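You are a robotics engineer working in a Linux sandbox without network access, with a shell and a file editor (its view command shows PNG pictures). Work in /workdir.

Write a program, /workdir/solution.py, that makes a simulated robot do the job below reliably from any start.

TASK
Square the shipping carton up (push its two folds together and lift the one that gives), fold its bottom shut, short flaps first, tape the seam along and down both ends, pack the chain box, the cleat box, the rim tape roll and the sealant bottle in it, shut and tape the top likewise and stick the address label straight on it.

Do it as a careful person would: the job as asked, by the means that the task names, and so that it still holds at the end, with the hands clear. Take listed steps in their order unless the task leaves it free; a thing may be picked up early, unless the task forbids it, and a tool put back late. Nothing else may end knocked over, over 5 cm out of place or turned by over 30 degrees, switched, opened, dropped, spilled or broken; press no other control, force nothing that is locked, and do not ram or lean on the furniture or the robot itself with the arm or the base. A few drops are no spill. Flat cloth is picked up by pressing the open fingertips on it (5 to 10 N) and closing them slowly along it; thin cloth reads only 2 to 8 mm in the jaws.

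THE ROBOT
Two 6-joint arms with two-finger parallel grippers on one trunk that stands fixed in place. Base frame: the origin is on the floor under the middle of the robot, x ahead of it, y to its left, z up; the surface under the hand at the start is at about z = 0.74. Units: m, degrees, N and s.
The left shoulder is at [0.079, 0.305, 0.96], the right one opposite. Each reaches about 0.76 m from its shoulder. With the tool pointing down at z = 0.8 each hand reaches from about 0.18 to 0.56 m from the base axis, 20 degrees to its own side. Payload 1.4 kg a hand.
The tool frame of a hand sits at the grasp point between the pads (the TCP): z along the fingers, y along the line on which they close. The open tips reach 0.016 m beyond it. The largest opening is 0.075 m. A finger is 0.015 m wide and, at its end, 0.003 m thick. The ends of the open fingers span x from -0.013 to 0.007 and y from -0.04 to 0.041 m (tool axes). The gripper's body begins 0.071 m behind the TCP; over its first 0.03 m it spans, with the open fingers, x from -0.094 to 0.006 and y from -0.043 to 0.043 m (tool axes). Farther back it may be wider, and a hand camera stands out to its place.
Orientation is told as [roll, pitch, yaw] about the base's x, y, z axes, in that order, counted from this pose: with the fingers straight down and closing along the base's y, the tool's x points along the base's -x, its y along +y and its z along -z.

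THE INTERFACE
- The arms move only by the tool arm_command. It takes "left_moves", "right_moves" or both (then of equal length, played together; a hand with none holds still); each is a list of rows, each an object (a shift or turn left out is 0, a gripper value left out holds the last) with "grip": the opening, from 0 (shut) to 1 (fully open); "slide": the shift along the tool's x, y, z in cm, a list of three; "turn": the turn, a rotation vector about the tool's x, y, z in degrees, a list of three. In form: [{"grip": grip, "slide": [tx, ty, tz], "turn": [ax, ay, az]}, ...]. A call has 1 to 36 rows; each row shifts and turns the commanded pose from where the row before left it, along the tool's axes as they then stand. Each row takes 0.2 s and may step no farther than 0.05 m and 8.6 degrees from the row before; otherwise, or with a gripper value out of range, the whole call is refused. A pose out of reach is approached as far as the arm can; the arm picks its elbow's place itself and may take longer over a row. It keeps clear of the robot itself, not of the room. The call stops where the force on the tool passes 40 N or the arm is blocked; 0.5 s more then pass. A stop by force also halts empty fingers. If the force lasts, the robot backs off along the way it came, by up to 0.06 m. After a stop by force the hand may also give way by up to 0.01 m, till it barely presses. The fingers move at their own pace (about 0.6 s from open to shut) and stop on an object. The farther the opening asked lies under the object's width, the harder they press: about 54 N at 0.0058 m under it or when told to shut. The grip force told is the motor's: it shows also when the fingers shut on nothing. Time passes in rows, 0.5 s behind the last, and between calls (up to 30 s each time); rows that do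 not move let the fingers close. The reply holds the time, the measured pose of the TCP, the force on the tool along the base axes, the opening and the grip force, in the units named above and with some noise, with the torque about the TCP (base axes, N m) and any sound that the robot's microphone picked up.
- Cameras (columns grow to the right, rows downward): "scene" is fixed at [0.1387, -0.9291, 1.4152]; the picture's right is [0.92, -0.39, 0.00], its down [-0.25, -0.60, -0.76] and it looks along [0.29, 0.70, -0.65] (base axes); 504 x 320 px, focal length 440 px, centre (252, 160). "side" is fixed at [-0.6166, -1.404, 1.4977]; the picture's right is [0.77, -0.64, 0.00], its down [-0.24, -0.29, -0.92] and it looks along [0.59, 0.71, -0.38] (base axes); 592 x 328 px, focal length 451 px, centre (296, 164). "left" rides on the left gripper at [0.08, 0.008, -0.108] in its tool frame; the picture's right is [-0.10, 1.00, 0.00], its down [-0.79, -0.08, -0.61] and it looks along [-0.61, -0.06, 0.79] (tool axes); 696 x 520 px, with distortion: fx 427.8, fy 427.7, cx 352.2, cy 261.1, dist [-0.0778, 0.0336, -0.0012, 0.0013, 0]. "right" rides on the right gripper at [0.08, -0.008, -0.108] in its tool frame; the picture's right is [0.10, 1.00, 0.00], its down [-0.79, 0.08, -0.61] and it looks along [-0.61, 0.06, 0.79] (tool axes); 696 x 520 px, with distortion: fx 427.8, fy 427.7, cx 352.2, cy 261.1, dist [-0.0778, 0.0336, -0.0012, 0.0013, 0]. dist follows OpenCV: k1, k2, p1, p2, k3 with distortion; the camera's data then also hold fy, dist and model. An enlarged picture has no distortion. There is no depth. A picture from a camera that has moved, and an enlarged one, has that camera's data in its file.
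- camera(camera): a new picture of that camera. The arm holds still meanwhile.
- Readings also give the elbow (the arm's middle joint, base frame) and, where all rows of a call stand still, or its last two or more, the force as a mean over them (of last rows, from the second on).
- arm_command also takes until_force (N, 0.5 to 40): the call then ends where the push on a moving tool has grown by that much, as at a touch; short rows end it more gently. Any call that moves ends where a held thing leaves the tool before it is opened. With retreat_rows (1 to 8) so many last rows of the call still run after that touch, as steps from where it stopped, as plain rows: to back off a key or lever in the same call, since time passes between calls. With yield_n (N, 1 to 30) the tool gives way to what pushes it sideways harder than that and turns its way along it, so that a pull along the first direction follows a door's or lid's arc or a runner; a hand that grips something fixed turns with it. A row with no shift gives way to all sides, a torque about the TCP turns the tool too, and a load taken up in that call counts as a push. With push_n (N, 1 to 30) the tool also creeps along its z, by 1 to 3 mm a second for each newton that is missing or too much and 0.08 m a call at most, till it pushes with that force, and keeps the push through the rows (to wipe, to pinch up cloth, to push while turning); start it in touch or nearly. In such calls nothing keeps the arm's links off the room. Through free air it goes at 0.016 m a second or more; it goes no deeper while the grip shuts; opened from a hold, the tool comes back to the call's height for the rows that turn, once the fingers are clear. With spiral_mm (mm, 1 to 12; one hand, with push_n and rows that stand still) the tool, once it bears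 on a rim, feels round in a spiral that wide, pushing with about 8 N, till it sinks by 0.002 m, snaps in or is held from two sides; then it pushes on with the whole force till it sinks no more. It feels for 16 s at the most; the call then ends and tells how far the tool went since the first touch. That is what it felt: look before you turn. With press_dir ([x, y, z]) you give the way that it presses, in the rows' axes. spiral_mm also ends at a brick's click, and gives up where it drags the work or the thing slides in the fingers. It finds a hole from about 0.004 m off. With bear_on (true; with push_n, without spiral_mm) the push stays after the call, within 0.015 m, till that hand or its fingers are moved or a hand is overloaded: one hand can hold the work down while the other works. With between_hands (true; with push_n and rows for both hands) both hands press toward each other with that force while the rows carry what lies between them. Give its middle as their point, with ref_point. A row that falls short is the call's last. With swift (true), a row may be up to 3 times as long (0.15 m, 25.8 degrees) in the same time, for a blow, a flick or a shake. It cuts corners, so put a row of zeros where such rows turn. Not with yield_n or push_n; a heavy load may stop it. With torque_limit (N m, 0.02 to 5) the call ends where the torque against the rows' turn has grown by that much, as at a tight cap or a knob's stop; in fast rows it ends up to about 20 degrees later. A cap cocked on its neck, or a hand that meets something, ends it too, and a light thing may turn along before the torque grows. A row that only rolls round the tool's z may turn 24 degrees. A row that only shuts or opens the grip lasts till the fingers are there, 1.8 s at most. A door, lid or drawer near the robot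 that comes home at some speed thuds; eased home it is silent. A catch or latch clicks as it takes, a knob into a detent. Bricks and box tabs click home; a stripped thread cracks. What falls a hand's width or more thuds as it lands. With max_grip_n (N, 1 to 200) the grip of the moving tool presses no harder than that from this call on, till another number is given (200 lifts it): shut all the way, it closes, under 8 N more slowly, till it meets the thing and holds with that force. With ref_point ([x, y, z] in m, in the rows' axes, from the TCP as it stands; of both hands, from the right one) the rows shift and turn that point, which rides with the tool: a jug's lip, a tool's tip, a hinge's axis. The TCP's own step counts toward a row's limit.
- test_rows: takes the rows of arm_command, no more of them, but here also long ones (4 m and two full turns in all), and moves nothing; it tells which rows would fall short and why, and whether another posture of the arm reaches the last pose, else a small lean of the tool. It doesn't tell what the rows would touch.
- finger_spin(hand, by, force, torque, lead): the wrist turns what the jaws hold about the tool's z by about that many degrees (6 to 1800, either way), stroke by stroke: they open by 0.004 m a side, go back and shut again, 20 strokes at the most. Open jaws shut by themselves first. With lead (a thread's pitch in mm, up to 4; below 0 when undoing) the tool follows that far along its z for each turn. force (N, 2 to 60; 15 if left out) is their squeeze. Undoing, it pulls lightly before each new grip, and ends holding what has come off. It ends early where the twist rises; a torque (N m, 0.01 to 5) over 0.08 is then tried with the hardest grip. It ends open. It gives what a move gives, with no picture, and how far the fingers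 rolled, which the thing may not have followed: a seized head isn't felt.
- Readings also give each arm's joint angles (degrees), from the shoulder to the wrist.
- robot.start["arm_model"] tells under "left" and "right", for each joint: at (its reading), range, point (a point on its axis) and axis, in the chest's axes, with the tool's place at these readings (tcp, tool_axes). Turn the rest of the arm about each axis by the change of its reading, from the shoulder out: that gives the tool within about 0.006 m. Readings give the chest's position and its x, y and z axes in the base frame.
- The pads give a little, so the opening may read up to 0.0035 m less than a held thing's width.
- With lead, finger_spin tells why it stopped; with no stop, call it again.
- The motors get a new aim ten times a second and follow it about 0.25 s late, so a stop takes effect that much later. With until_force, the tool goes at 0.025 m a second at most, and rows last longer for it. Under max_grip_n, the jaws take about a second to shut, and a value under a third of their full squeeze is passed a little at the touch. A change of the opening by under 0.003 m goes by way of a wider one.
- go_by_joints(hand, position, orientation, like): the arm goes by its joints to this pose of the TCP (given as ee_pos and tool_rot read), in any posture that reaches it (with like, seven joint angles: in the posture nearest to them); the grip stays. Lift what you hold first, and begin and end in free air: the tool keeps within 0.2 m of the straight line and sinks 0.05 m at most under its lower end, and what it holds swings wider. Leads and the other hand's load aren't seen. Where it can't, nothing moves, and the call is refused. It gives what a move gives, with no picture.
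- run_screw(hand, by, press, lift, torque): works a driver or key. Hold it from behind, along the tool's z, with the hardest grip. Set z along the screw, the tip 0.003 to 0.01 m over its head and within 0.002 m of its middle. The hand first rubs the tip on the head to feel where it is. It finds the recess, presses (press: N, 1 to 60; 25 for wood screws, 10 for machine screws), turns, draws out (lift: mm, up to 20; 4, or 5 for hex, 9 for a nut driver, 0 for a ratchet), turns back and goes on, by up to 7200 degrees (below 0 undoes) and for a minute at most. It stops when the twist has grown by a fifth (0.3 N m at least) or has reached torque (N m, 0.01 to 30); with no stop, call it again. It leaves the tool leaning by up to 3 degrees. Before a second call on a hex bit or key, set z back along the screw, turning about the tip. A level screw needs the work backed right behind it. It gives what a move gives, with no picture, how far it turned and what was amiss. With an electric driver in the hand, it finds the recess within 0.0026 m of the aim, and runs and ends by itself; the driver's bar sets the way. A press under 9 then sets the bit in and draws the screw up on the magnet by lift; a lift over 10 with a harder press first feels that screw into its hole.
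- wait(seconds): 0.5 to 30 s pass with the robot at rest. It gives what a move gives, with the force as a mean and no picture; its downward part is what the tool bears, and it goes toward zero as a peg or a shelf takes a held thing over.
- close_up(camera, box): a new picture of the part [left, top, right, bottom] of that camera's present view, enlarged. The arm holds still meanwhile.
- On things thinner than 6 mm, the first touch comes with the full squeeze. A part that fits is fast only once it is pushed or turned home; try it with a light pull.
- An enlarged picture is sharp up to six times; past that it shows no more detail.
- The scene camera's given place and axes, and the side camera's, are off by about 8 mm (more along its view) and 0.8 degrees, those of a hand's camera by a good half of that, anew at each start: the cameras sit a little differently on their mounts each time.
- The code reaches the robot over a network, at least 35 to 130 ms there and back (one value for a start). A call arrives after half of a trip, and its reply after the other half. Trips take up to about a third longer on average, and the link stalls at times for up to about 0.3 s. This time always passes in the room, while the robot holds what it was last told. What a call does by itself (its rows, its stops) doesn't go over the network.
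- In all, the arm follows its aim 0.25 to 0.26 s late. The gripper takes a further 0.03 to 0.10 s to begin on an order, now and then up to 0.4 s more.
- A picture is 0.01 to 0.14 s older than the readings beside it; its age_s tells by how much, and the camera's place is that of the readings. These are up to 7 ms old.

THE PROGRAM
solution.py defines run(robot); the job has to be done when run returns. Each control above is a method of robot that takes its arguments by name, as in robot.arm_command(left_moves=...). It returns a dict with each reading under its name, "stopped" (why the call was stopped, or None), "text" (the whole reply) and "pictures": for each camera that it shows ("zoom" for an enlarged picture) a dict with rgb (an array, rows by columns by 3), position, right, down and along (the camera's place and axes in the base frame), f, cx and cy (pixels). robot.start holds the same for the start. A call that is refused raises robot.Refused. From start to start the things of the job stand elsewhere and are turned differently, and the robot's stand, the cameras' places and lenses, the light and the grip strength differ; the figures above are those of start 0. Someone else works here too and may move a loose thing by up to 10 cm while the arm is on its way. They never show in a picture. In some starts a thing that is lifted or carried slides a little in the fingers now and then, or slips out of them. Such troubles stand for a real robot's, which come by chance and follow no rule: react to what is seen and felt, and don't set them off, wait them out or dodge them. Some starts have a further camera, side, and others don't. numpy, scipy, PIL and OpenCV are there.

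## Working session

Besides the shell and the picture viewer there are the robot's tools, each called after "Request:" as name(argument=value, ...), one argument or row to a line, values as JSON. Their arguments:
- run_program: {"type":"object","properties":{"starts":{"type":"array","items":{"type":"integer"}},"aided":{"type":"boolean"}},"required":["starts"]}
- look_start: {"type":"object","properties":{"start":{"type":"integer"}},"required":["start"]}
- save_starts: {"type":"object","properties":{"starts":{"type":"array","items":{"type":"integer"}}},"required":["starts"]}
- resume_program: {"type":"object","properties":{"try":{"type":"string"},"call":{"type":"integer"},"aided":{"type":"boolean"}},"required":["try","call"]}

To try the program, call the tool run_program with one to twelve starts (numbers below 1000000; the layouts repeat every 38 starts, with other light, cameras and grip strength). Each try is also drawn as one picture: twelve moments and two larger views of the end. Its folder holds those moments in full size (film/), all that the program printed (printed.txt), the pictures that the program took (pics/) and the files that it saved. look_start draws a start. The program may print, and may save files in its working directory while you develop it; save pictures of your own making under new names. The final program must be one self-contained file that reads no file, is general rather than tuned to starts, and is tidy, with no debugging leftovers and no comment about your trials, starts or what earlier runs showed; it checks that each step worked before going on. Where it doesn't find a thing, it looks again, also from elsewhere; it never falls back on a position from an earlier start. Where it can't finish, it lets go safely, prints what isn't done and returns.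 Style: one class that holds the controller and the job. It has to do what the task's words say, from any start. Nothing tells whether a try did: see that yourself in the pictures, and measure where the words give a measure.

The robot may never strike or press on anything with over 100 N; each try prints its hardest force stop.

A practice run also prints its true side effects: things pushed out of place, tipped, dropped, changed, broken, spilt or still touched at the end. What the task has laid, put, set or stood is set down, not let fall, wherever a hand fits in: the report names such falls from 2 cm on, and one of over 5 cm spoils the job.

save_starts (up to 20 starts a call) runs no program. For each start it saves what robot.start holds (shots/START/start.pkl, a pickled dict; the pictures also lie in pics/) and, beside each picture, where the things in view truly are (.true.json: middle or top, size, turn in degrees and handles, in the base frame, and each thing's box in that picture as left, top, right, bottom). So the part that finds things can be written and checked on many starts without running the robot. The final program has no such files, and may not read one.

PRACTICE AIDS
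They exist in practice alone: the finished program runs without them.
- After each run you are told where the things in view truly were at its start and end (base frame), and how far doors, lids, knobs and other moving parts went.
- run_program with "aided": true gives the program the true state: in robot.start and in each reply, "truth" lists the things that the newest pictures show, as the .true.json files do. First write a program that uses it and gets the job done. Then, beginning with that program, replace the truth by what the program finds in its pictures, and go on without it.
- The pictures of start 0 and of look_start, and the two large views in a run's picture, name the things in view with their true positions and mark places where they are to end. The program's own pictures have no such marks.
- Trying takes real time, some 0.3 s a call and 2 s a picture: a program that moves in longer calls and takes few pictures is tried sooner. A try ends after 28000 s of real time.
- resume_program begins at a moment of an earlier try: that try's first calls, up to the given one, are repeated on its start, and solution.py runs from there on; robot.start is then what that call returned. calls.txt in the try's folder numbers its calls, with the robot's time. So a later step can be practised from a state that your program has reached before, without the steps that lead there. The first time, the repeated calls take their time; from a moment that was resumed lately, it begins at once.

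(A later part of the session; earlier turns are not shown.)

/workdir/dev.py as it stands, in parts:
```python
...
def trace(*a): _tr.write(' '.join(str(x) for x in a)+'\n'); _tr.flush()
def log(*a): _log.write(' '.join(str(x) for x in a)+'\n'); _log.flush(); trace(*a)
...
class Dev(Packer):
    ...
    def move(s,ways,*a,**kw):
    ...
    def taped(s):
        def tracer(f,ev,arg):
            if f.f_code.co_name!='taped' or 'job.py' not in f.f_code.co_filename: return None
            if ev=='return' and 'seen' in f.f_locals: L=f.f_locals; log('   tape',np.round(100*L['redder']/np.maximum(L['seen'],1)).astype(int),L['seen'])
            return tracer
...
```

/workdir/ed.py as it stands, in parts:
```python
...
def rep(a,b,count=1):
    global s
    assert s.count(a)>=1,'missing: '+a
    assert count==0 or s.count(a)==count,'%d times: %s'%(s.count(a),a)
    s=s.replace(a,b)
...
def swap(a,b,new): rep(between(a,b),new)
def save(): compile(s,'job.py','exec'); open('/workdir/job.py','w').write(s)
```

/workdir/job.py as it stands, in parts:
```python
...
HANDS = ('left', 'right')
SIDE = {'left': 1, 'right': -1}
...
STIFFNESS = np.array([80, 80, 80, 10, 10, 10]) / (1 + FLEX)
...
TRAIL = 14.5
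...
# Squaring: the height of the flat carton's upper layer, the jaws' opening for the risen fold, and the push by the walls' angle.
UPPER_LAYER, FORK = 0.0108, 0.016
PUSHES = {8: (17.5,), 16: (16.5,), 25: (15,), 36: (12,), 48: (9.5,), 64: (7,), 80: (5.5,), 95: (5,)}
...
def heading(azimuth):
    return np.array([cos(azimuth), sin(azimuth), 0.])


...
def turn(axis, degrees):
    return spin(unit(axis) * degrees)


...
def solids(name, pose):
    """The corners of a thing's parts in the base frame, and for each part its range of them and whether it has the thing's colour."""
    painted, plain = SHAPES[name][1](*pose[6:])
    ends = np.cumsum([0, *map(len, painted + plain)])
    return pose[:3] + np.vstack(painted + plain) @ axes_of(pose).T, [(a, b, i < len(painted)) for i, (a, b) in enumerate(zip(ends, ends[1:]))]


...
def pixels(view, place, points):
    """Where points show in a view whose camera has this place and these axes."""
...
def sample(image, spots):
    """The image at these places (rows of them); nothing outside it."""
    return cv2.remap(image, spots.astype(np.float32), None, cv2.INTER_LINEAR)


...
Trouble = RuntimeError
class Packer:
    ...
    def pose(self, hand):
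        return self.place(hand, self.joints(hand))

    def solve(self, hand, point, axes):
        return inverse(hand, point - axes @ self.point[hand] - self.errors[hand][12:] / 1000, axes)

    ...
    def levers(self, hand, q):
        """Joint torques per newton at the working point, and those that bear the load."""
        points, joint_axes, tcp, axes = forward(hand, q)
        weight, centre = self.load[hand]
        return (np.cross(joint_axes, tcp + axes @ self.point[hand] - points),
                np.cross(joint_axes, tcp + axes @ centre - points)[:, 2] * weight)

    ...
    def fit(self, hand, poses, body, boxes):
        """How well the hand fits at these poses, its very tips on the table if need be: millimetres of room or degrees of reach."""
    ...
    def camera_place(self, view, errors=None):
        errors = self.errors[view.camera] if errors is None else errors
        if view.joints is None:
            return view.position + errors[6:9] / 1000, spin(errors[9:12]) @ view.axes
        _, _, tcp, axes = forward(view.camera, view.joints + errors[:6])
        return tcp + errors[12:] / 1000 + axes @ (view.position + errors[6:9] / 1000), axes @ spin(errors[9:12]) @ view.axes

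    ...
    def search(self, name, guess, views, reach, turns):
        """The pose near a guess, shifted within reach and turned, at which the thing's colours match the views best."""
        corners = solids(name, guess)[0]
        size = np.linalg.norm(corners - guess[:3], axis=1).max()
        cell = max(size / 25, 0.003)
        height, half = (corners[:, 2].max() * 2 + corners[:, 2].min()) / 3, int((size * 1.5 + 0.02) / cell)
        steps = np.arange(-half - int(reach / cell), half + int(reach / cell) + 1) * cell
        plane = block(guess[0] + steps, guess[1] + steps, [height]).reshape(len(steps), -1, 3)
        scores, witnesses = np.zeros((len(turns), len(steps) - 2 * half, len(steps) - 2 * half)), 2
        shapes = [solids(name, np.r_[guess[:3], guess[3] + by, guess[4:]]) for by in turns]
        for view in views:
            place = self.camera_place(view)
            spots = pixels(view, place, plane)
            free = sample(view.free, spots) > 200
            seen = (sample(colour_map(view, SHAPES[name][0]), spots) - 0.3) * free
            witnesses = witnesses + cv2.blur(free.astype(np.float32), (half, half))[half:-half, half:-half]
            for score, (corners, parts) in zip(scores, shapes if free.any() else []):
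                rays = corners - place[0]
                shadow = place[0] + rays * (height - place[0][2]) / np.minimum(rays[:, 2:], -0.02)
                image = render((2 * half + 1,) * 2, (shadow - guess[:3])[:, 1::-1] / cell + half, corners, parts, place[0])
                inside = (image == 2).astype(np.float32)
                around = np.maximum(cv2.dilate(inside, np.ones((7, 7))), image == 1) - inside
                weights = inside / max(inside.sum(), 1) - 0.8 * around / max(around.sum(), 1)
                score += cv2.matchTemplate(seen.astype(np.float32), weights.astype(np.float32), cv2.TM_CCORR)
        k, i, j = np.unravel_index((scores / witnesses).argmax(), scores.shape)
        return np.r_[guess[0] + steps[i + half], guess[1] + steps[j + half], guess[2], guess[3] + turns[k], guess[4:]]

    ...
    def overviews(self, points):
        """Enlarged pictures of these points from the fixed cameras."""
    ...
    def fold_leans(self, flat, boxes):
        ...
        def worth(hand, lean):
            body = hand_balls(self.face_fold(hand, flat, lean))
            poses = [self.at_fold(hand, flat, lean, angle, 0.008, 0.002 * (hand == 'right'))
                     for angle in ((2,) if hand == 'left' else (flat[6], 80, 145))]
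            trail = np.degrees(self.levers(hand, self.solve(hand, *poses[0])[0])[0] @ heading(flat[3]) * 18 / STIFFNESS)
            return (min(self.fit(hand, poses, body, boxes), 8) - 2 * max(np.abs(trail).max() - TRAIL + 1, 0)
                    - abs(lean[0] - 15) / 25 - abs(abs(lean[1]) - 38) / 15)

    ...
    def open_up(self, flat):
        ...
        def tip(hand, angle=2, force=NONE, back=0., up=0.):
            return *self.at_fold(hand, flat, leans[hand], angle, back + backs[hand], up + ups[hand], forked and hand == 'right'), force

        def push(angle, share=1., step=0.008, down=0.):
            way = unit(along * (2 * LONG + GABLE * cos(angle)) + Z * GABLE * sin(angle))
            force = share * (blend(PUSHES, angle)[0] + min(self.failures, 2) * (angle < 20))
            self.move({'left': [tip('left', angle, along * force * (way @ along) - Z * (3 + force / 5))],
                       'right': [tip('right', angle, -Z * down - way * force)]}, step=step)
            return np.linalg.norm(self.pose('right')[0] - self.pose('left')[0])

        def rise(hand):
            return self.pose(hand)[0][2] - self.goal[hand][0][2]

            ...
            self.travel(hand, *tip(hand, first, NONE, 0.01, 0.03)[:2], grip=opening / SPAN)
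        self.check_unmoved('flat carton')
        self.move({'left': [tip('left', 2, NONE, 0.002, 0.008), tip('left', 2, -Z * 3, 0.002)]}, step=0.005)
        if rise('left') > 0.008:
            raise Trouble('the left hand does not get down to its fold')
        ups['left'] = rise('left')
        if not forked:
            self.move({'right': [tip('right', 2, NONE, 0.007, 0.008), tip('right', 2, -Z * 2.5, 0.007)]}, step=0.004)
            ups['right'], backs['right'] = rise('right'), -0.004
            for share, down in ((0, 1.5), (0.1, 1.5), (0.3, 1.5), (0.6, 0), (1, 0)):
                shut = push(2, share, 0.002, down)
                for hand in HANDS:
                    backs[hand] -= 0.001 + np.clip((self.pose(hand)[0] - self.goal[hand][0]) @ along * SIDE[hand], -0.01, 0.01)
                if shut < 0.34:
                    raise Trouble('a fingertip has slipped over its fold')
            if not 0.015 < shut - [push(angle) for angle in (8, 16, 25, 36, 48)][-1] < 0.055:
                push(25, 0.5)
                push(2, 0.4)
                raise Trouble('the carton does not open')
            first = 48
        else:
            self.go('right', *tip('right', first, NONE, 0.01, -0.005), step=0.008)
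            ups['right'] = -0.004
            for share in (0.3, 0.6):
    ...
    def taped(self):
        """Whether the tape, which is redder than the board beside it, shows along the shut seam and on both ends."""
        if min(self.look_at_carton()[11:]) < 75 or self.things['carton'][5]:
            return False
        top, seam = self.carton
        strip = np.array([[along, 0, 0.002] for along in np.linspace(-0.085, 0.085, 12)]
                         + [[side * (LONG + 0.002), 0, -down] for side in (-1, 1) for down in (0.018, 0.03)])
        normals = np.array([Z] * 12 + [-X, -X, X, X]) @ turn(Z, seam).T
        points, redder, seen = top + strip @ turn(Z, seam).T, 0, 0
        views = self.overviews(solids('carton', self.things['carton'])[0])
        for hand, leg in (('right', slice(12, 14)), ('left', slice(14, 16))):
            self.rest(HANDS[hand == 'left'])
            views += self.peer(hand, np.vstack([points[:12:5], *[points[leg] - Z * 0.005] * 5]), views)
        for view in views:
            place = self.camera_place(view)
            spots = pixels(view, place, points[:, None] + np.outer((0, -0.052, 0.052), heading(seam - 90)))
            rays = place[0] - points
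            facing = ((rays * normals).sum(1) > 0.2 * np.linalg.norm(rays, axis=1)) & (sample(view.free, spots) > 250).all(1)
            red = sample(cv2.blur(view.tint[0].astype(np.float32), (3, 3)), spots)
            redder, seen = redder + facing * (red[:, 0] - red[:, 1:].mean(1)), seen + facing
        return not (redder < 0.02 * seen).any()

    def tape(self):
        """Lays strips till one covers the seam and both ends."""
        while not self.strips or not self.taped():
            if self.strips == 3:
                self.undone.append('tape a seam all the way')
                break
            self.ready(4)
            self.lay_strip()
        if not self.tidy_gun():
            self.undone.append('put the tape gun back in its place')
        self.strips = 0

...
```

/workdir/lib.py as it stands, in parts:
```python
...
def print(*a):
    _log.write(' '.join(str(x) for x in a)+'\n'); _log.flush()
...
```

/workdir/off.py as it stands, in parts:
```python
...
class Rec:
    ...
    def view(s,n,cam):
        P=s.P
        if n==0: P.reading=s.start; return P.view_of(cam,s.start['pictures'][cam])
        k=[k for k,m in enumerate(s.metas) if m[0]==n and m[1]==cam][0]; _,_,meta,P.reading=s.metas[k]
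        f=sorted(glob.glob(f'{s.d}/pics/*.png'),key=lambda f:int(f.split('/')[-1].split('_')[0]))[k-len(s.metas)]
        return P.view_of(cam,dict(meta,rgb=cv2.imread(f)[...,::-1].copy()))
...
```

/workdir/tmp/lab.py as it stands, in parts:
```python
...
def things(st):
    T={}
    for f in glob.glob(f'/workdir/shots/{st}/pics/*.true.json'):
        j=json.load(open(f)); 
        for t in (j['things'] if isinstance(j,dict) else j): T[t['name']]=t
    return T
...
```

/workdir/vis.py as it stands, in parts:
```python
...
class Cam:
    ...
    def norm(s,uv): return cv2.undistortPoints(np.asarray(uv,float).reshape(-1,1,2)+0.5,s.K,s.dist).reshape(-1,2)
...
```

```bash
cd /workdir; awk '/^== 2/,/^== 3/' runs/074_start55/trace.txt | grep -v 'travel\|found\|resync' | cut -c1-210 | head -32; awk '/^== 2/,/^== 3/' runs/074_start39/trace.txt | grep -v 'travel\|found\|resync' | cut -c1-230 | head -32
```

```text
== 2 square the carton up [call 117, t 252, real 291, cpu 35]
   [127] open_up:1197 |l [522 -208 778] e[3 1 5] a0 F[1 -2 -1] 
   [129] open_up:1197 |r [431 -579 780] e[-1 0 1] a0 F[0 0 0] w10 r2
   [133] check_unmoved flat carton 4v 0.94/312 u0.4 [493 -322 740] -103  err [0 -1 -2] -0.4
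   [134] open_up:1199 |l [519 -213 744] e[2 3 1] a1 F[1 -3 -5] r2
   [135] open_up:1204 |r [431 -579 753] e[-1 -3 4] a1 F[1 0 -3] w10 r2
   [136] open_up:1207 |l [519 -214 745] e[2 5 0] a1 F[1 -3 -5] |r [432 -577 752] e[-2 -12 -1] a2 F[2 1 -2] w10 r2
   [137] open_up:1207 |l [519 -215 745] e[1 0 1] a1 F[1 -4 -4] |r [431 -571 753] e[-1 3 -1] a1 F[1 1 -1] w10 r2
   [138] open_up:1207 |l [517 -215 745] e[0 0 1] a1 F[0 -6 -5] |r [432 -564 753] e[-2 6 0] a2 F[2 4 -2] w10 r2
   [139] open_up:1207 |l [520 -216 745] e[3 1 1] a0 F[-2 -11 -5] |r [435 -566 753] e[0 -2 0] a0 F[2 10 -1] w9 r2
   !! TROUBLE ['square:1250', 'open_up:1207', 'push:1185', 'move:522', 'act:530']
   [141] at |l [517 -217 743] e[0 0 0] a0 F[0 -2 0] |r [438 -568 753] e[0 0 0] a0 F[0 2 0] w10
        fB=0 lB=0 rB=-0 lT=0 rT=-0 bW=178 lW=2 rW=2 ([502, -318, 742], -103.0, 0)
Trying to square the carton up: the arms stopped: stopped in row 21 (left hand): the arm was blocked (hand on something outside); the commanded pose is now the measured one
   [142] let_go:1827 |l [519 -214 742] e[2 3 -1] a1 F[1 -1 -1] |r [438 -568 753] e[-1 0 0] a0 F[0 0 0] w10
   [143] back_off:1822 |l [497 -189 759] e[-1 4 -10] a1 F[0 0 0]
   [144] back_off:1822 |l [498 -187 807] e[1 5 -12] a1 F[0 0 1]
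   [145] back_off:1822 |r [407 -578 771] e[-1 3 -4] a1 F[0 0 0] w10
   [146] back_off:1822 |r [406 -578 822] e[-2 3 -3] a1 F[0 0 0] w10
   [163] open_up:1197 |l [523 -207 777] e[1 0 4] a0 F[0 -1 -1] 
   [165] open_up:1197 |r [434 -579 782] e[0 -2 2] a0 F[1 0 0] w8 r2
   [169] check_unmoved flat carton 4v 0.95/309 u0.4 [496 -320 740] -103  err [-1 -1 -2] -0.2
   [170] open_up:1199 |l [519 -210 745] e[-1 4 2] a1 F[2 -4 -5] r2
   [171] open_up:1204 |r [434 -576 752] e[-1 -2 3] a1 F[1 0 -3] w8 r2
   [172] open_up:1207 |l [519 -211 745] e[0 6 1] a1 F[2 -4 -6] |r [435 -575 752] e[-3 -12 -1] a2 F[2 2 -2] w8 r2
   [173] open_up:1207 |l [519 -211 745] e[-2 1 0] a1 F[1 -4 -5] |r [435 -568 752] e[-1 4 0] a1 F[1 1 -1] w8 r2
   [174] open_up:1207 |l [517 -213 745] e[-3 -1 1] a1 F[0 -7 -5] |r [435 -562 752] e[-2 5 0] a2 F[2 5 -2] w8 r2
   [175] open_up:1207 |l [519 -213 745] e[-1 2 0] a0 F[-2 -12 -6] |r [438 -563 754] e[0 -2 1] a1 F[3 11 -1] w8 r2
   !! TROUBLE ['square:1250', 'open_up:1207', 'push:1185', 'move:522', 'act:530']
   [177] at |l [516 -215 743] e[0 0 0] a0 F[0 -2 0] |r [440 -566 753] e[0 0 0] a0 F[1 1 -1] w8
        fB=0 lB=0 rB=-0 lT=0 rT=-0 bW=178 lW=2 rW=2 ([504, -318, 742], -103.0, 0)
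Trying to square the carton up: the arms stopped: stopped in row 24 (left hand): the arm was blocked (hand on something outside); the commanded pose is now the measured one
== 2 square the carton up [call 91, t 196, real 249, cpu 31]
   [100] open_up:1197 |l [412 -12 777] e[1 -1 4] a1 F[0 -1 -1] 
   [102] open_up:1197 |r [330 -387 781] e[0 -4 1] a1 F[1 2 -2] w11 r2
   [106] check_unmoved flat carton 4v 0.94/335 u0.3 [385 -123 740] -103  err [-3 0 -2] 0.3
   [107] open_up:1199 |l [408 -15 742] e[-2 4 -1] a1 F[0 -2 -4] r2
   [108] open_up:1204 |r [331 -384 749] e[0 -5 -1] a1 F[1 1 -3] w11 r2
   [109] open_up:1207 |l [408 -14 742] e[-2 6 0] a1 F[1 -3 -5] |r [333 -380 748] e[0 -12 0] a2 F[2 4 -5] w11 r2
   [110] open_up:1207 |l [408 -15 742] e[-3 1 1] a1 F[0 -3 -4] |r [330 -376 750] e[-2 1 1] a1 F[1 2 -2] w11 r2
   [111] open_up:1207 |l [407 -17 742] e[-3 -1 1] a1 F[-1 -5 -4] |r [326 -365 750] e[-5 11 2] a3 F[1 3 -1] w11 r2
   !! TROUBLE ['square:1250', 'open_up:1207', 'push:1185', 'move:522', 'act:530']
   [113] at |l [407 -22 746] e[0 0 0] a0 F[1 0 0] |r [326 -363 750] e[0 0 0] a0 F[1 1 0] w11
        bB=0 fB=0 lB=0 rB=0 lT=0 rT=0 bW=178 lW=2 rW=2 ([399, -130, 743], -104.0, 1)
Trying to square the carton up: the arms stopped: stopped in row 4 (left hand): the force on the tool passed its limit at 40 N (the readings are from after the stop); the commanded pose is now the measured one
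   [114] let_go:1827 |l [401 -21 742] e[-6 1 -4] a1 F[0 0 1] |r [325 -361 750] e[-2 2 0] a0 F[0 0 0] w11
   [115] back_off:1822 |l [391 2 768] e[-11 1 -10] a2 F[1 2 2]
   [116] back_off:1822 |l [392 2 817] e[-10 1 -11] a3 F[1 1 3]
   [117] back_off:1822 |r [310 -381 780] e[-2 4 -1] a1 F[0 -1 1] w11
   [118] back_off:1822 |r [310 -382 830] e[-2 3 -1] a1 F[0 -1 1] w11
   [134] open_up:1197 |l [424 -13 775] e[1 3 2] a0 F[0 -1 -1] 
   [136] open_up:1197 |r [326 -385 781] e[0 -2 1] a0 F[0 1 -1] w10 r2
   [140] check_unmoved flat carton 4v 0.85/330 u0.3 [392 -127 741] -105  err [-3 1 -1] -0.5
   [141] open_up:1199 |l [419 -19 742] e[-2 4 -1] a1 F[0 -1 -3] r2
   [142] open_up:1204 |r [325 -383 749] e[-2 -3 0] a1 F[1 1 -3] w10 r2
   [143] open_up:1207 |l [419 -20 743] e[-2 6 0] a1 F[0 -2 -4] |r [327 -381 749] e[-2 -11 0] a2 F[4 5 -6] w10 r2
   [144] open_up:1207 |l [419 -20 743] e[-3 1 1] a1 F[0 -3 -4] |r [325 -377 749] e[-2 2 0] a1 F[1 2 -1] w10 r2
   [145] open_up:1207 |l [419 -21 743] e[-3 1 0] a1 F[-1 -6 -5] |r [320 -363 752] e[-8 14 3] a3 F[2 3 -1] w10 r2
   !! TROUBLE ['square:1250', 'open_up:1207', 'push:1185', 'move:522', 'act:530']
   [147] at |l [417 -27 746] e[0 0 0] a0 F[0 0 0] |r [321 -364 749] e[0 0 0] a0 F[1 0 0] w10
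        bB=0 fB=0 lB=0 rB=0 lT=0 rT=0 bW=178 lW=2 rW=2 ([406, -133, 744], -106.0, 1)
Trying to square the carton up: the arms stopped: stopped in row 6 (left hand): the force on the tool passed its limit at 40 N (the readings are from after the stop); the commanded pose is now the measured one
   [148] let_go:1827 |l [415 -26 745] e[-1 1 -2] a0 F[0 0 0] |r [317 -361 749] e[-4 3 0] a1 F[0 0 0] w10
   [149] back_off:1822 |l [411 0 768] e[-3 0 -9] a1 F[0 2 2]
```

```bash
cd /workdir; awk '/^== 2/,/^== 3/' runs/074_start39/trace.txt | grep 'open_up\|Trying' | cut -c1-150 | sed -n '19,62p'; echo; awk '/^== 2/,/^== 3/' runs/074_start43/trace.txt | grep 'open_up\|Trying' | cut -c1-150 | sed -n '1,36p'
```

```text
   [170] open_up:1197 |l [442 -22 777] e[1 0 4] a1 F[0 -1 0] 
   [172] open_up:1197 |r [315 -384 780] e[-1 -3 1] a0 F[1 2 -2] w12 r2
   [177] open_up:1199 |l [436 -25 743] e[-2 5 0] a1 F[0 -1 -3] r2
   [178] open_up:1204 |r [316 -381 749] e[-2 -3 0] a1 F[1 1 -3] w12 r2
   [179] open_up:1207 |l [436 -25 743] e[-2 6 0] a1 F[0 -2 -4] |r [321 -377 749] e[-1 -9 0] a2 F[3 4 -4] w12 r2
   [180] open_up:1207 |l [436 -25 743] e[-3 2 0] a1 F[0 -3 -4] |r [319 -374 750] e[0 1 1] a0 F[0 1 -1] w12 r2
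   [181] open_up:1207 |l [436 -27 743] e[-3 0 0] a1 F[-2 -6 -4] |r [314 -357 752] e[-5 16 3] a4 F[0 1 0] w12 r2
   [182] open_up:1207 |l [433 -31 743] e[-6 -2 0] a1 F[-3 -11 -5] |r [323 -359 752] e[0 4 3] a2 F[4 11 -1] w13 r2
   [183] open_up:1207 |l [437 -31 744] e[0 3 2] a0 F[-6 -20 -8] |r [326 -359 751] e[1 -1 2] a2 F[7 20 -2] w13 r2
   [184] open_up:1212 |l [437 -31 744] e[-1 1 1] a0 F[-6 -19 -8] |r [323 -357 762] e[-2 -1 -3] a0 F[7 19 -1] w13 r2
   [185] open_up:1212 |l [437 -31 744] e[0 1 1] a0 F[-6 -18 -7] |r [324 -356 780] e[-3 -4 -6] a1 F[7 18 -2] w13 r2
   [186] open_up:1212 |l [437 -31 744] e[-1 2 1] a0 F[-5 -15 -6] |r [328 -353 801] e[-1 -9 -7] a3 F[6 15 -2] w13 r2
   [187] open_up:1212 |l [440 -28 743] e[3 4 0] a1 F[-4 -12 -6] |r [335 -346 825] e[1 -15 -7] a4 F[5 14 -4] w13 r2
   [188] open_up:1212 |l [449 -22 743] e[11 10 0] a2 F[-3 -12 -6] |r [344 -333 847] e[3 -22 -9] a5 F[5 13 -4] w13 r2
   [189] open_up:1213 |l [448 -23 743] e[11 9 1] a3 F[-3 -10 -6] |r [326 -338 809] e[-3 7 2] a1 F[2 5 0] w13 r2
   [190] open_up:1214 |l [448 -23 743] e[11 9 1] a2 F[-3 -10 -5] |r [323 -344 757] e[-1 14 7] a3 F[1 4 0] w13 r2
   !! TROUBLE ['square:1250', 'open_up:1215']
Trying to square the carton up: the carton does not open
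   [236] open_up:1197 |l [453 -14 773] e[-3 -1 0] a0 F[0 1 1] 
   [238] open_up:1197 |r [322 -370 779] e[0 -1 0] a0 F[0 0 0] w8 r2
   [243] open_up:1199 |l [453 -18 742] e[-1 3 -1] a1 F[0 -1 -3] r2
   [244] open_up:1204 |r [322 -369 748] e[-1 -3 -1] a1 F[1 1 -3] w8 r2
   [245] open_up:1207 |l [453 -18 743] e[0 5 0] a1 F[0 -2 -4] |r [327 -364 748] e[0 -9 0] a2 F[3 3 -4] w8 r2
   [246] open_up:1207 |l [453 -18 743] e[-2 1 1] a1 F[0 -3 -4] |r [323 -359 749] e[-1 3 0] a1 F[0 1 0] w8 r2
   [247] open_up:1207 |l [453 -19 743] e[-1 1 1] a1 F[-2 -6 -5] |r [321 -350 750] e[-5 10 2] a3 F[2 4 -1] w8 r2
   [248] open_up:1207 |l [456 -20 743] e[2 1 1] a0 F[-4 -11 -6] |r [328 -353 750] e[0 -2 2] a1 F[6 13 -3] w8 r2
   [249] open_up:1207 |l [457 -19 744] e[3 2 2] a1 F[-7 -19 -7] |r [326 -352 750] e[-2 0 2] a1 F[9 20 -3] w7 r3
   [250] open_up:1212 |l [457 -19 744] e[3 0 2] a1 F[-7 -18 -7] |r [326 -350 764] e[-3 1 0] a1 F[8 19 -3] w7 r8
   [251] open_up:1212 |l [458 -20 744] e[3 -1 2] a0 F[-7 -17 -7] |r [327 -346 784] e[-4 1 0] a1 F[8 19 -4] w7 r16
   [252] open_up:1212 |l [457 -19 743] e[2 0 1] a1 F[-5 -14 -6] |r [332 -338 808] e[-2 1 2] a1 F[7 15 -5] w8 r26
   [253] open_up:1212 |l [456 -20 743] e[2 -1 1] a0 F[-4 -11 -5] |r [342 -315 842] e[4 10 11] a4 F[4 10 -6] w8 r42
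   [254] open_up:1212 |l [455 -19 743] e[0 -1 1] a0 F[-3 -8 -5] |r [350 -293 863] e[4 12 9] a5 F[2 6 -4] w8 r54
   [255] open_up:1224 |l [455 -20 743] e[0 -1 1] a0 F[-2 -6 -4] |r [359 -263 881] e[0 10 3] a3 F[0 3 -2] w8 r68
   [256] open_up:1224 |l [455 -20 743] e[0 -1 1] a0 F[-2 -4 -4] |r [372 -229 891] e[0 7 0] a2 F[0 2 -2] w8 r83
   [257] open_up:1224 |l [454 -20 742] e[0 -1 0] a0 F[-1 -3 -4] |r [383 -194 891] e[-3 5 -1] a2 F[1 2 -2] w8 r98
   [258] open_up:1228 |l [455 -19 742] e[0 0 0] a0 F[0 0 -2] |r [386 -190 891] e[-3 1 0] a1 F[1 2 -10] w9 r100
   [259] open_up:1229 |l [467 19 847] e[-2 1 -5] a1 F[0 1 1] r99
   [262] open_up:1231 |r [418 -113 851] e[-2 0 3] a0 F[1 2 -6] w8 r135
   [263] open_up:1233 |r [436 -96 852] e[12 3 19] a4 F[2 4 -9] w8 r135
   [265] open_up:1237 |r [382 -207 929] e[-2 -1 -3] a1 F[0 0 1] w8 r91

   [139] open_up:1197 |l [452 -5 774] e[-1 -1 1] a0 F[0 0 0] 
   [141] open_up:1197 |r [293 -350 781] e[-1 -1 1] a0 F[1 1 -2] w16 r2
   [146] open_up:1199 |l [450 -5 740] e[0 6 -3] a1 F[0 -2 -3] r2
   [147] open_up:1204 |r [297 -349 752] e[2 -3 3] a1 F[1 2 -5] w15 r2
   [148] open_up:1207 |l [449 -7 741] e[0 6 1] a1 F[1 -3 -4] |r [301 -345 752] e[0 -9 0] a2 F[2 4 -5] w16 r2
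   [149] open_up:1207 |l [449 -7 741] e[-2 2 1] a1 F[0 -2 -4] |r [299 -341 752] e[2 1 0] a0 F[0 0 0] w16 r2
   [150] open_up:1207 |l [445 -12 741] e[-6 -4 1] a1 F[-2 -4 -4] |r [300 -326 758] e[1 14 5] a4 F[0 1 -1] w16 r2
   [151] open_up:1207 |l [448 -15 741] e[0 0 1] a1 F[-4 -10 -6] |r [303 -325 755] e[-1 5 3] a2 F[5 10 -3] w16 r2
   [152] open_up:1207 |l [450 -14 741] e[3 2 1] a0 F[-7 -17 -7] |r [303 -324 755] e[-2 1 3] a1 F[9 18 -5] w17 r2
   [153] open_up:1212 |l [450 -14 741] e[2 0 1] a0 F[-7 -16 -7] |r [304 -324 765] e[-2 0 -3] a1 F[8 16 -1] w17 r2
   [154] open_up:1212 |l [450 -14 742] e[2 0 2] a0 F[-7 -15 -7] |r [300 -320 781] e[-8 -1 -7] a2 F[8 15 0] w17 r2
   [155] open_up:1212 |l [451 -14 741] e[3 1 1] a0 F[-6 -14 -6] |r [304 -318 801] e[-7 -6 -9] a3 F[8 15 -1] w17 r2
   [156] open_up:1212 |l [451 -14 741] e[3 1 1] a0 F[-5 -11 -6] |r [309 -315 824] e[-9 -16 -11] a5 F[7 14 -3] w17 r2
   [157] open_up:1212 |l [455 -8 742] e[7 6 2] a2 F[-4 -10 -6] |r [312 -302 842] e[-14 -22 -16] a7 F[7 14 -3] w17 r2
   [158] open_up:1213 |l [455 -8 741] e[6 6 1] a1 F[-3 -9 -5] |r [308 -310 808] e[-4 1 -3] a1 F[3 6 0] w16 r2
   [159] open_up:1214 |l [455 -8 741] e[6 6 1] a1 F[-3 -8 -5] |r [305 -316 757] e[-1 9 5] a2 F[2 4 0] w16 r2
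   !! TROUBLE ['square:1250', 'open_up:1215']
Trying to square the carton up: the carton does not open
   [178] open_up:1197 |l [464 2 776] e[1 1 3] a0 F[0 -1 -1] 
   [180] open_up:1197 |r [298 -343 782] e[3 -3 1] a0 F[1 1 -1] w15 r2
   [185] open_up:1199 |l [462 -3 740] e[2 4 -3] a1 F[0 -1 -2] r2
   [186] open_up:1204 |r [297 -341 753] e[1 -3 3] a1 F[1 2 -6] w15 r2
   [187] open_up:1207 |l [462 -3 740] e[3 6 0] a1 F[0 -2 -3] |r [301 -337 752] e[0 -10 -1] a2 F[2 4 -5] w15 r2
   [188] open_up:1207 |l [462 -3 740] e[1 0 1] a1 F[0 -3 -3] |r [298 -331 753] e[1 3 1] a1 F[0 0 0] w15 r2
   [189] open_up:1207 |l [457 -11 741] e[-4 -7 1] a1 F[-2 -3 -3] |r [301 -315 760] e[2 15 7] a4 F[0 0 0] w15 r2
   [190] open_up:1207 |l [459 -11 741] e[2 2 2] a0 F[-5 -11 -6] |r [301 -315 758] e[-3 6 5] a2 F[7 11 -4] w16 r2
   [191] open_up:1207 |l [460 -10 741] e[2 2 2] a0 F[-8 -18 -7] |r [301 -314 757] e[-5 2 4] a2 F[11 19 -7] w17 r2
   [192] open_up:1212 |l [460 -10 742] e[2 0 2] a0 F[-8 -17 -7] |r [302 -314 767] e[-6 1 -1] a1 F[10 17 -4] w17 r6
   [193] open_up:1212 |l [460 -10 742] e[2 0 2] a0 F[-7 -16 -7] |r [304 -310 787] e[-5 0 -2] a1 F[9 16 -2] w17 r13
   [194] open_up:1212 |l [459 -10 742] e[1 0 2] a0 F[-6 -14 -6] |r [307 -305 807] e[-5 -1 -4] a2 F[8 14 -3] w16 r22
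   [195] open_up:1212 |l [460 -10 741] e[1 0 2] a0 F[-5 -11 -6] |r [314 -291 834] e[-5 -1 -2] a1 F[7 12 -4] w16 r33
   [196] open_up:1212 |l [460 -11 741] e[1 -1 1] a0 F[-4 -8 -5] |r [327 -269 863] e[-2 3 4] a1 F[5 9 -5] w16 r48
   [197] open_up:1224 |l [459 -11 741] e[1 -1 1] a0 F[-2 -6 -5] |r [346 -231 890] e[2 9 8] a3 F[3 4 -5] w15 r67
   [198] open_up:1224 |l [459 -11 740] e[0 -1 1] a0 F[-2 -4 -4] |r [362 -198 901] e[1 7 6] a3 F[3 3 -5] w15 r82
   [199] open_up:1224 |l [459 -11 740] e[0 -1 1] a0 F[-2 -4 -4] |r [381 -164 902] e[2 6 5] a2 F[2 3 -4] w15 r97
   [200] open_up:1228 |l [459 -11 740] e[1 0 0] a0 F[0 0 -2] |r [385 -164 902] e[1 -4 2] a0 F[2 3 -12] w15 r98
```

```bash
cd /workdir; cat > tmp/sq.py <<'EOF'
import re,glob,sys,numpy as np
for run in sys.argv[1:]:
  for d in sorted(glob.glob(f'/workdir/runs/{run}_start*')):
    try: L=[l for l in open(d+'/trace.txt') if 'open_up' in l or 'Trying to sq' in l]
    except FileNotFoundError: continue
    P=lambda l,h:(lambda m:m and (np.array(m[1].split(),float),np.array(m[2].split(),float),np.array(m[3].split(),float)))(re.search(r'\|%s \[([^]]*)\] e\[([^]]*)\] a\d+ F\[([^]]*)\]'%h,l))
    att=[]; cur=None
    for l in L:
        if P(l,'r') and not P(l,'l') and abs(P(l,'r')[0][2]-750)<8: cur=[l]; att.append(cur)
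        elif cur is not None: cur.append(l)
    for a in att:
        z0=P(a[0],'r')[0][2]; w=re.search(r' w(\d+)',a[0]); both=[l for l in a[1:] if P(l,'l') and P(l,'r')][:10]
        D=[np.linalg.norm(P(l,'l')[0]-P(l,'r')[0]) for l in both]
        ang=[(re.search(r' r(-?\d+)',l) or [0,'?'])[1] for l in both[4:8]]
        why=[l.split(': ',1)[1][:34].strip() for l in a if l.startswith('Trying')]
        print(d.split('/')[-1][:3],d.split('start')[1],'w',w and w[1],'dz',*['%d'%(P(l,'r')[0][2]-z0) for l in both[:5]],'lz',*['%d'%(P(l,'l')[0][2]-P(both[0],'l')[0][2]) for l in both[4:5]],'D',*['%d'%x for x in D[:5]],'F',*['%d'%np.linalg.norm(P(l,'r')[2][:2]) for l in both[4:5]],'ang',*ang,*why)
EOF
python3 tmp/sq.py 070 071 072 073 074
```

```text
070 0 w 10 dz 0 1 1 0 2 lz 1 D 370 365 358 360 362 F 17 ang 2 7 15 26 spoilt on purpose the arms stopped: stopped in row 5 the arms stopped: stopped in row 2
070 12 w 11 dz 0 0 -1 0 -1 lz -1 D 370 367 361 361 362 F 18 ang 3 7 16 27 spoilt on purpose the arms stopped: stopped in row 4 the left hand does not get down to
070 14 w 12 dz 0 1 1 1 3 lz -3 D 371 367 356 357 358 F 18 ang 3 7 16 26
070 15 w 13 dz -2 -1 -1 0 2 lz -1 D 370 365 361 362 367 F 17 ang 2 5 15 25
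070 16 w 12 dz -1 -1 0 0 4 lz -3 D 373 369 355 357 359 F 17 ang 3 6 14 25
070 23 w 14 dz 0 0 0 0 1 lz -1 D 374 366 357 358 360 F 18 ang 2 7 15 25
070 24 w 7 dz 0 0 0 0 1 lz 0 D 374 370 355 356 356 F 18 ang 2 7 15 25
070 26 w 14 dz 0 0 0 -1 -1 lz -1 D 367 364 355 355 358 F 18 ang 2 5 13 25 spoilt on purpose the left hand does not get down to the left hand does not get down to
070 29 w 10 dz -1 -1 0 1 3 lz -2 D 375 369 356 357 360 F 17 ang 2 5 13 24
070 37 w 14 dz 0 0 0 0 0 lz 0 D 367 362 358 357 359 F 18 ang 2 6 14 25
070 4 w 12 dz -1 0 0 -1 -4 lz -2 D 372 366 355 355 357 F 18 ang 2 6 16 26
074 39 w 11 dz -1 1 1 lz D 373 369 357 F ang the arms stopped: stopped in row 4
074 39 w 10 dz 0 0 3 lz D 372 369 356 F ang the arms stopped: stopped in row 6
074 39 w 12 dz 0 1 3 3 2 lz 1 D 370 368 351 346 346 F 21 ang 2 2 2 2 the carton does not open
074 39 w 8 dz 0 1 2 2 2 lz 1 D 368 364 356 356 357 F 21 ang 3 8 16 26
074 40 w 8 dz 0 0 0 0 1 lz 0 D 365 366 356 356 357 F 18 ang 2 7 16 26
074 41 w 13 dz 0 0 0 0 -1 lz 1 D 368 363 357 358 360 F 18 ang 2 7 15 26
074 43 w 15 dz 0 0 6 3 3 lz 0 D 369 366 346 342 343 F 20 ang 2 2 2 2 the carton does not open
074 43 w 15 dz -1 0 7 5 4 lz 1 D 370 366 342 343 343 F 21 ang 2 6 13 22
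074 44 w 10 dz 0 0 0 -1 -2 lz -1 D 371 370 357 357 357 F 18 ang 2 7 16 25
074 45 w 10 dz -2 -2 -1 -2 -1 lz 0 D 375 372 357 357 359 F 18 ang 3 7 15 26
074 46 w 9 dz 0 0 0 0 0 lz 2 D 373 369 355 356 356 F 18 ang 3 8 16 27
074 47 w 12 dz -1 0 0 0 2 lz 1 D 373 371 354 356 359 F 17 ang 2 6 14 24
074 48 w 15 dz -1 0 0 -1 2 lz -1 D 375 369 357 358 361 F 17 ang 3 8 16 25
074 49 w 9 dz 0 0 0 0 1 lz -1 D 365 365 363 365 365 F 18 ang 2 7 15 25
074 51 w 10 dz 0 0 0 0 1 lz 3 D 367 363 356 357 358 F 17 ang 3 8 16 26
074 55 w 10 dz -1 0 0 0 lz D 373 366 359 360 F ang the arms stopped: stopped in row 2
074 55 w 8 dz 0 0 0 2 lz D 373 366 358 359 F ang the arms stopped: stopped in row 2
074 55 w 11 dz 0 0 0 1 lz D 375 367 359 360 F ang the arms stopped: stopped in row 2
074 55 w 9 dz 0 0 0 0 lz D 374 368 357 359 F ang the arms stopped: stopped in row 2
```

```bash
cd /workdir; cat ed.py; cat > e1.py <<'EOF'
from ed import *
rep("UPPER_LAYER, FORK = 0.0108, 0.016","UPPER_LAYER, FORK = 0.01, 0.016")
rep("""            trail = np.degrees(self.levers(hand, self.solve(hand, *poses[0])[0])[0] @ heading(flat[3]) * 18 / STIFFNESS)
            return (min(self.fit(hand, poses, body, boxes), 8) - 2 * max(np.abs(trail).max() - TRAIL + 1, 0)""",
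"""            force = heading(flat[3]) * 15 - Z * 8 if hand == 'left' else heading(flat[3]) * -18
            trail = np.degrees(self.levers(hand, self.solve(hand, *poses[0])[0])[0] @ force / STIFFNESS)
            return (min(self.fit(hand, poses, body, boxes), 8) - 2 * max(np.abs(trail).max() - TRAIL + 1, 0)""")
rep("""            self.move({'left': [tip('left', angle, along * force * (way @ along) - Z * (3 + force / 5))],""",
"""            self.move({'left': [tip('left', angle, along * 0.85 * force * (way @ along) - Z * (3 + force / 3.5))],""")
swap("""            ups['right'], backs['right'] = rise('right'), -0.004""","""            if not 0.015 < shut""",
"""            ups['right'], backs['right'], shut, share, down = rise('right'), 0.003, 1, 0.08, 1.5
            for _ in range(18):
                before, shut = shut, push(2, share, 0.002, down * (share < 0.5))
                for hand in HANDS:
                    backs[hand] -= 0.001 + np.clip((self.pose(hand)[0] - self.goal[hand][0]) @ along * SIDE[hand], -0.01, 0.01)
                if shut < 0.34:
                    raise Trouble('a fingertip has slipped over its fold')
                if share == 1:
                    break
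                down = min(down + 0.7 * (rise('right') > 0.001), 4)
                share = min(share + (0.06 if share < 0.3 else share * 0.75) * (before - shut < 0.003), 1)
""")
# the tape check
rep("""        points, redder, seen = top + strip @ turn(Z, seam).T, 0, 0
        views = self.overviews(solids('carton', self.things['carton'])[0])
""","""        points, views, shown, seen = top + strip @ turn(Z, seam).T, [], False, False
""")
rep("""        for view in views:
            place = self.camera_place(view)
            spots = pixels(view, place, points[:, None]""","""        for view in views + self.overviews(solids('carton', self.things['carton'])[0]):
            place = self.camera_place(view)
            spots = pixels(view, place, points[:, None]""")
swap("""            red = sample(cv2.blur(view.tint[0]""","""    def tape(self):""",
"""            red, light = (sample(cv2.blur(image.astype(np.float32), (3, 3)), spots) for image in (view.tint[0], view.rgb[..., 2]))
            shown |= facing & ((red[:, 0] > red[:, 1:].mean(1) + 0.05) | (light[:, 0] > 1.1 * light[:, 1:].max(1)))
            seen |= facing
        return not (seen & ~shown).any()

""")
rep("which is redder than the board beside it, shows","which is redder than the board beside it or else glares, shows")
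save()
EOF
python3 e1.py; python3 - <<'EOF'
s=open('/workdir/dev.py').read()
s=s.replace("log('   tape',np.round(100*L['redder']/np.maximum(L['seen'],1)).astype(int),L['seen'])","log('   tape',''.join('#' if a else 'x' if b else '.' for a,b in zip(L['shown'],L['seen'])))")
open('/workdir/dev.py','w').write(s)
EOF
sed -n '/def open_up/,/first = 48/p' job.py | tail -26; awk '/^== 10/,0' runs/074_start41/log.txt | cut -c1-220 | head -50
```

```text
"""edit helper: from ed import *; rep(a,b); save()"""
s=open('/workdir/job.py').read()
def rep(a,b,count=1):
    global s
    assert s.count(a)>=1,'missing: '+a
    assert count==0 or s.count(a)==count,'%d times: %s'%(s.count(a),a)
    s=s.replace(a,b)
def between(a,b):
    i=s.index(a); return s[i:s.index(b,i)]
def swap(a,b,new): rep(between(a,b),new)
def save(): compile(s,'job.py','exec'); open('/workdir/job.py','w').write(s)
        for hand in HANDS:
            opening = self.face_fold(hand, flat, leans[hand], forked) + (hand == 'right') * (0, 0, 0.002, -0.002)[self.failures % 4]
            self.travel(hand, *tip(hand, first, NONE, 0.01, 0.03)[:2], grip=opening / SPAN)
        self.check_unmoved('flat carton')
        self.move({'left': [tip('left', 2, NONE, 0.002, 0.008), tip('left', 2, -Z * 3, 0.002)]}, step=0.005)
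        if rise('left') > 0.008:
            raise Trouble('the left hand does not get down to its fold')
        ups['left'] = rise('left')
        if not forked:
            self.move({'right': [tip('right', 2, NONE, 0.007, 0.008), tip('right', 2, -Z * 2.5, 0.007)]}, step=0.004)
            ups['right'], backs['right'], shut, share, down = rise('right'), 0.003, 1, 0.08, 1.5
            for _ in range(18):
                before, shut = shut, push(2, share, 0.002, down * (share < 0.5))
                for hand in HANDS:
                    backs[hand] -= 0.001 + np.clip((self.pose(hand)[0] - self.goal[hand][0]) @ along * SIDE[hand], -0.01, 0.01)
                if shut < 0.34:
                    raise Trouble('a fingertip has slipped over its fold')
                if share == 1:
                    break
                down = min(down + 0.7 * (rise('right') > 0.001), 4)
                share = min(share + (0.06 if share < 0.3 else share * 0.75) * (before - shut < 0.003), 1)
            if not 0.015 < shut - [push(angle) for angle in (8, 16, 25, 36, 48)][-1] < 0.055:
                push(25, 0.5)
                push(2, 0.4)
                raise Trouble('the carton does not open')
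            first = 48
== 10 pack the rim tape roll [call 597, t 1317, real 1242, cpu 67]
   [603] found carton 4v 0.95/537 u0.3 [408 -154 741] 133 [-2 1 1 -1 1 2] err [-1 0 -1] -0.5
   [609] found rim tape roll 3v 1.00/126 u0.4 [526 126 753] 0  err [1 -1 0] 0.0
   take left rim tape roll [526, 126, 754] open 74 worth 5.8
   [611] glance rim tape roll 1v 1.00/54 u0.4 [525 125 753] 0  err [0 -1 0] 0.0
   put left rim tape roll [335, 40, 755]
   [630] found rim tape roll 3v 1.00/117 u0.4 [337 40 754] 120  err [0 0 1] 0.0
   take right rim tape roll [335, 40, 754] open 74 worth 6.0
   [635] glance rim tape roll 1v 1.00/62 u0.5 [340 41 754] 120  err [3 1 1] 0.0
   put right rim tape roll [420, -151, 806]
   [660] inside rim tape roll False 3v [230 1729 4 0] | ch[-44 12 21] 4/0 cl[61 14 20] -13/0 ri[1 10 49] 43/0
   [665] MISSED rim tape roll 3v 0.42/52 u0.7 [422 -152 754] -104  err [8 -5 -35] 0.0
   [668] MISSED rim tape roll 4v 0.30/87 u0.9 [417 -151 754] -104  err [4 -4 -35] 0.0
   [672] MISSED rim tape roll 7v 0.26/102 u0.9 [417 -151 754] -104  err [4 -4 -35] 0.0
   [674] MISSED rim tape roll 8v 0.25/126 u1.0 [417 -149 754] -104  err [4 -2 -35] 0.0
   !! TROUBLE ['pack:1505', 'find_lost:1007', 'look_for:982']
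   [674] at |l [51 577 980] e[1 -3 0] a0 F[0 0 0] w74 |r [349 -210 973] e[1 -5 -3] a0 F[-5 1 4] w75
        bB=90 lB=90 bT=1 fT=1 lT=0 rT=-0 bW=92 lW=88 rW=88 ([463, -101, 795], -46.0, 90)
Trying to pack the rim tape roll: the rim tape roll is not to be found
   [686] inside rim tape roll False 3v [507 1719 11 0] | ch[-44 12 21] 4/0 cl[61 14 20] -13/0 ri[1 10 49] 43/0
   [690] found rim tape roll 3v 0.62/71 u0.6 [421 -131 768] -288 TIPPED[90.  0.] err [8 16 -21] 0.0
   [696] found carton 4v 0.97/489 u0.4 [407 -159 741] 135 [-2 -2 0 -2 2 0] err [0 -1 -1] 0.5
   [699] found rim tape roll 2v 1.00/36 u0.7 [424 -125 754] -288  err [11 22 -35] 0.0
   take left rim tape roll [424, -125, 751] open 74 worth -4.8
   [704] glance rim tape roll 1v 0.00/0 u5.0 [424 -125 754] -288  err [11 22 -35] 0.0
   !! TROUBLE ['pack:1496', 'set_aside:1456', 'take:676']
   [707] at |l [445 -132 808] e[21 -7 57] a7 F[3 -6 -13] |r [51 -587 982] e[1 -7 2] a1 F[0 0 -1] w75
        bB=90 fB=90 lB=90 rB=90 fT=-1 lT=0 bW=92 lW=88 rW=88 ([465, -102, 795], -45.0, 90)
Trying to pack the rim tape roll: the rim tape roll is not in the jaws as it should be
   [720] found carton 4v 0.91/406 u0.3 [410 -159 741] 134 [-2 1 0 -1 -1 0] err [0 -1 -1] -0.8
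   [723] MISSED rim tape roll 2v 0.00/0 u20.0 [424 -125 754] -288  err [4 29 -36] 0.0
   [725] MISSED rim tape roll 3v 0.23/35 u2.3 [430 -119 768] -287 TIPPED[90.  0.] err [9 35 -21] 0.0
   [729] MISSED rim tape roll 6v 0.30/98 u0.8 [431 -133 754] -288  err [10 21 -35] 0.0
   [731] MISSED rim tape roll 7v 0.23/136 u0.9 [431 -133 754] -288  err [10 21 -35] 0.0
   !! TROUBLE ['pack:1490', 'look_for:982']
   [731] at |l [51 579 977] e[1 -1 -3] a0 F[0 0 2] w75 |r [398 -167 1021] e[1 -5 -4] a1 F[1 2 -1] w75
        bB=90 rB=90 bT=1 fT=-1 lT=0 rT=-0 bW=92 lW=88 rW=88 ([465, -102, 795], -45.0, 90)
Trying to pack the rim tape roll: the rim tape roll is not to be found
   [739] found carton 4v 0.90/485 u0.4 [407 -160 741] 134 [-2 -3 -1 0 1 -1] err [0 -1 -1] -0.5
   [742] MISSED rim tape roll 2v 0.00/0 u20.0 [424 -125 754] -288  err [4 29 -36] 0.0
   [744] MISSED rim tape roll 3v 0.26/35 u2.1 [429 -119 768] -286 TIPPED[90.  0.] err [8 35 -21] 0.0
   [749] MISSED rim tape roll 6v 0.20/76 u1.9 [428 -120 768] -285 TIPPED[90.  0.] err [8 34 -21] 0.0
   [751] MISSED rim tape roll 7v 0.20/76 u1.9 [428 -120 768] -285 TIPPED[90.  0.] err [8 34 -21] 0.0
   !! TROUBLE ['pack:1490', 'look_for:982']
   [751] at |l [49 580 979] e[-1 0 -1] a0 F[0 0 0] w75 |r [329 -290 886] e[0 -4 2] a0 F[5 5 -2] w75
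        bB=90 rB=90 bT=1 fT=-1 lT=0 rT=-0 bW=92 lW=88 rW=88 ([465, -102, 795], -45.0, 90)
Trying to pack the rim tape roll: the rim tape roll is not to be found
gave up
finished t 1705 real 1539 cpu 102 mem 257
```

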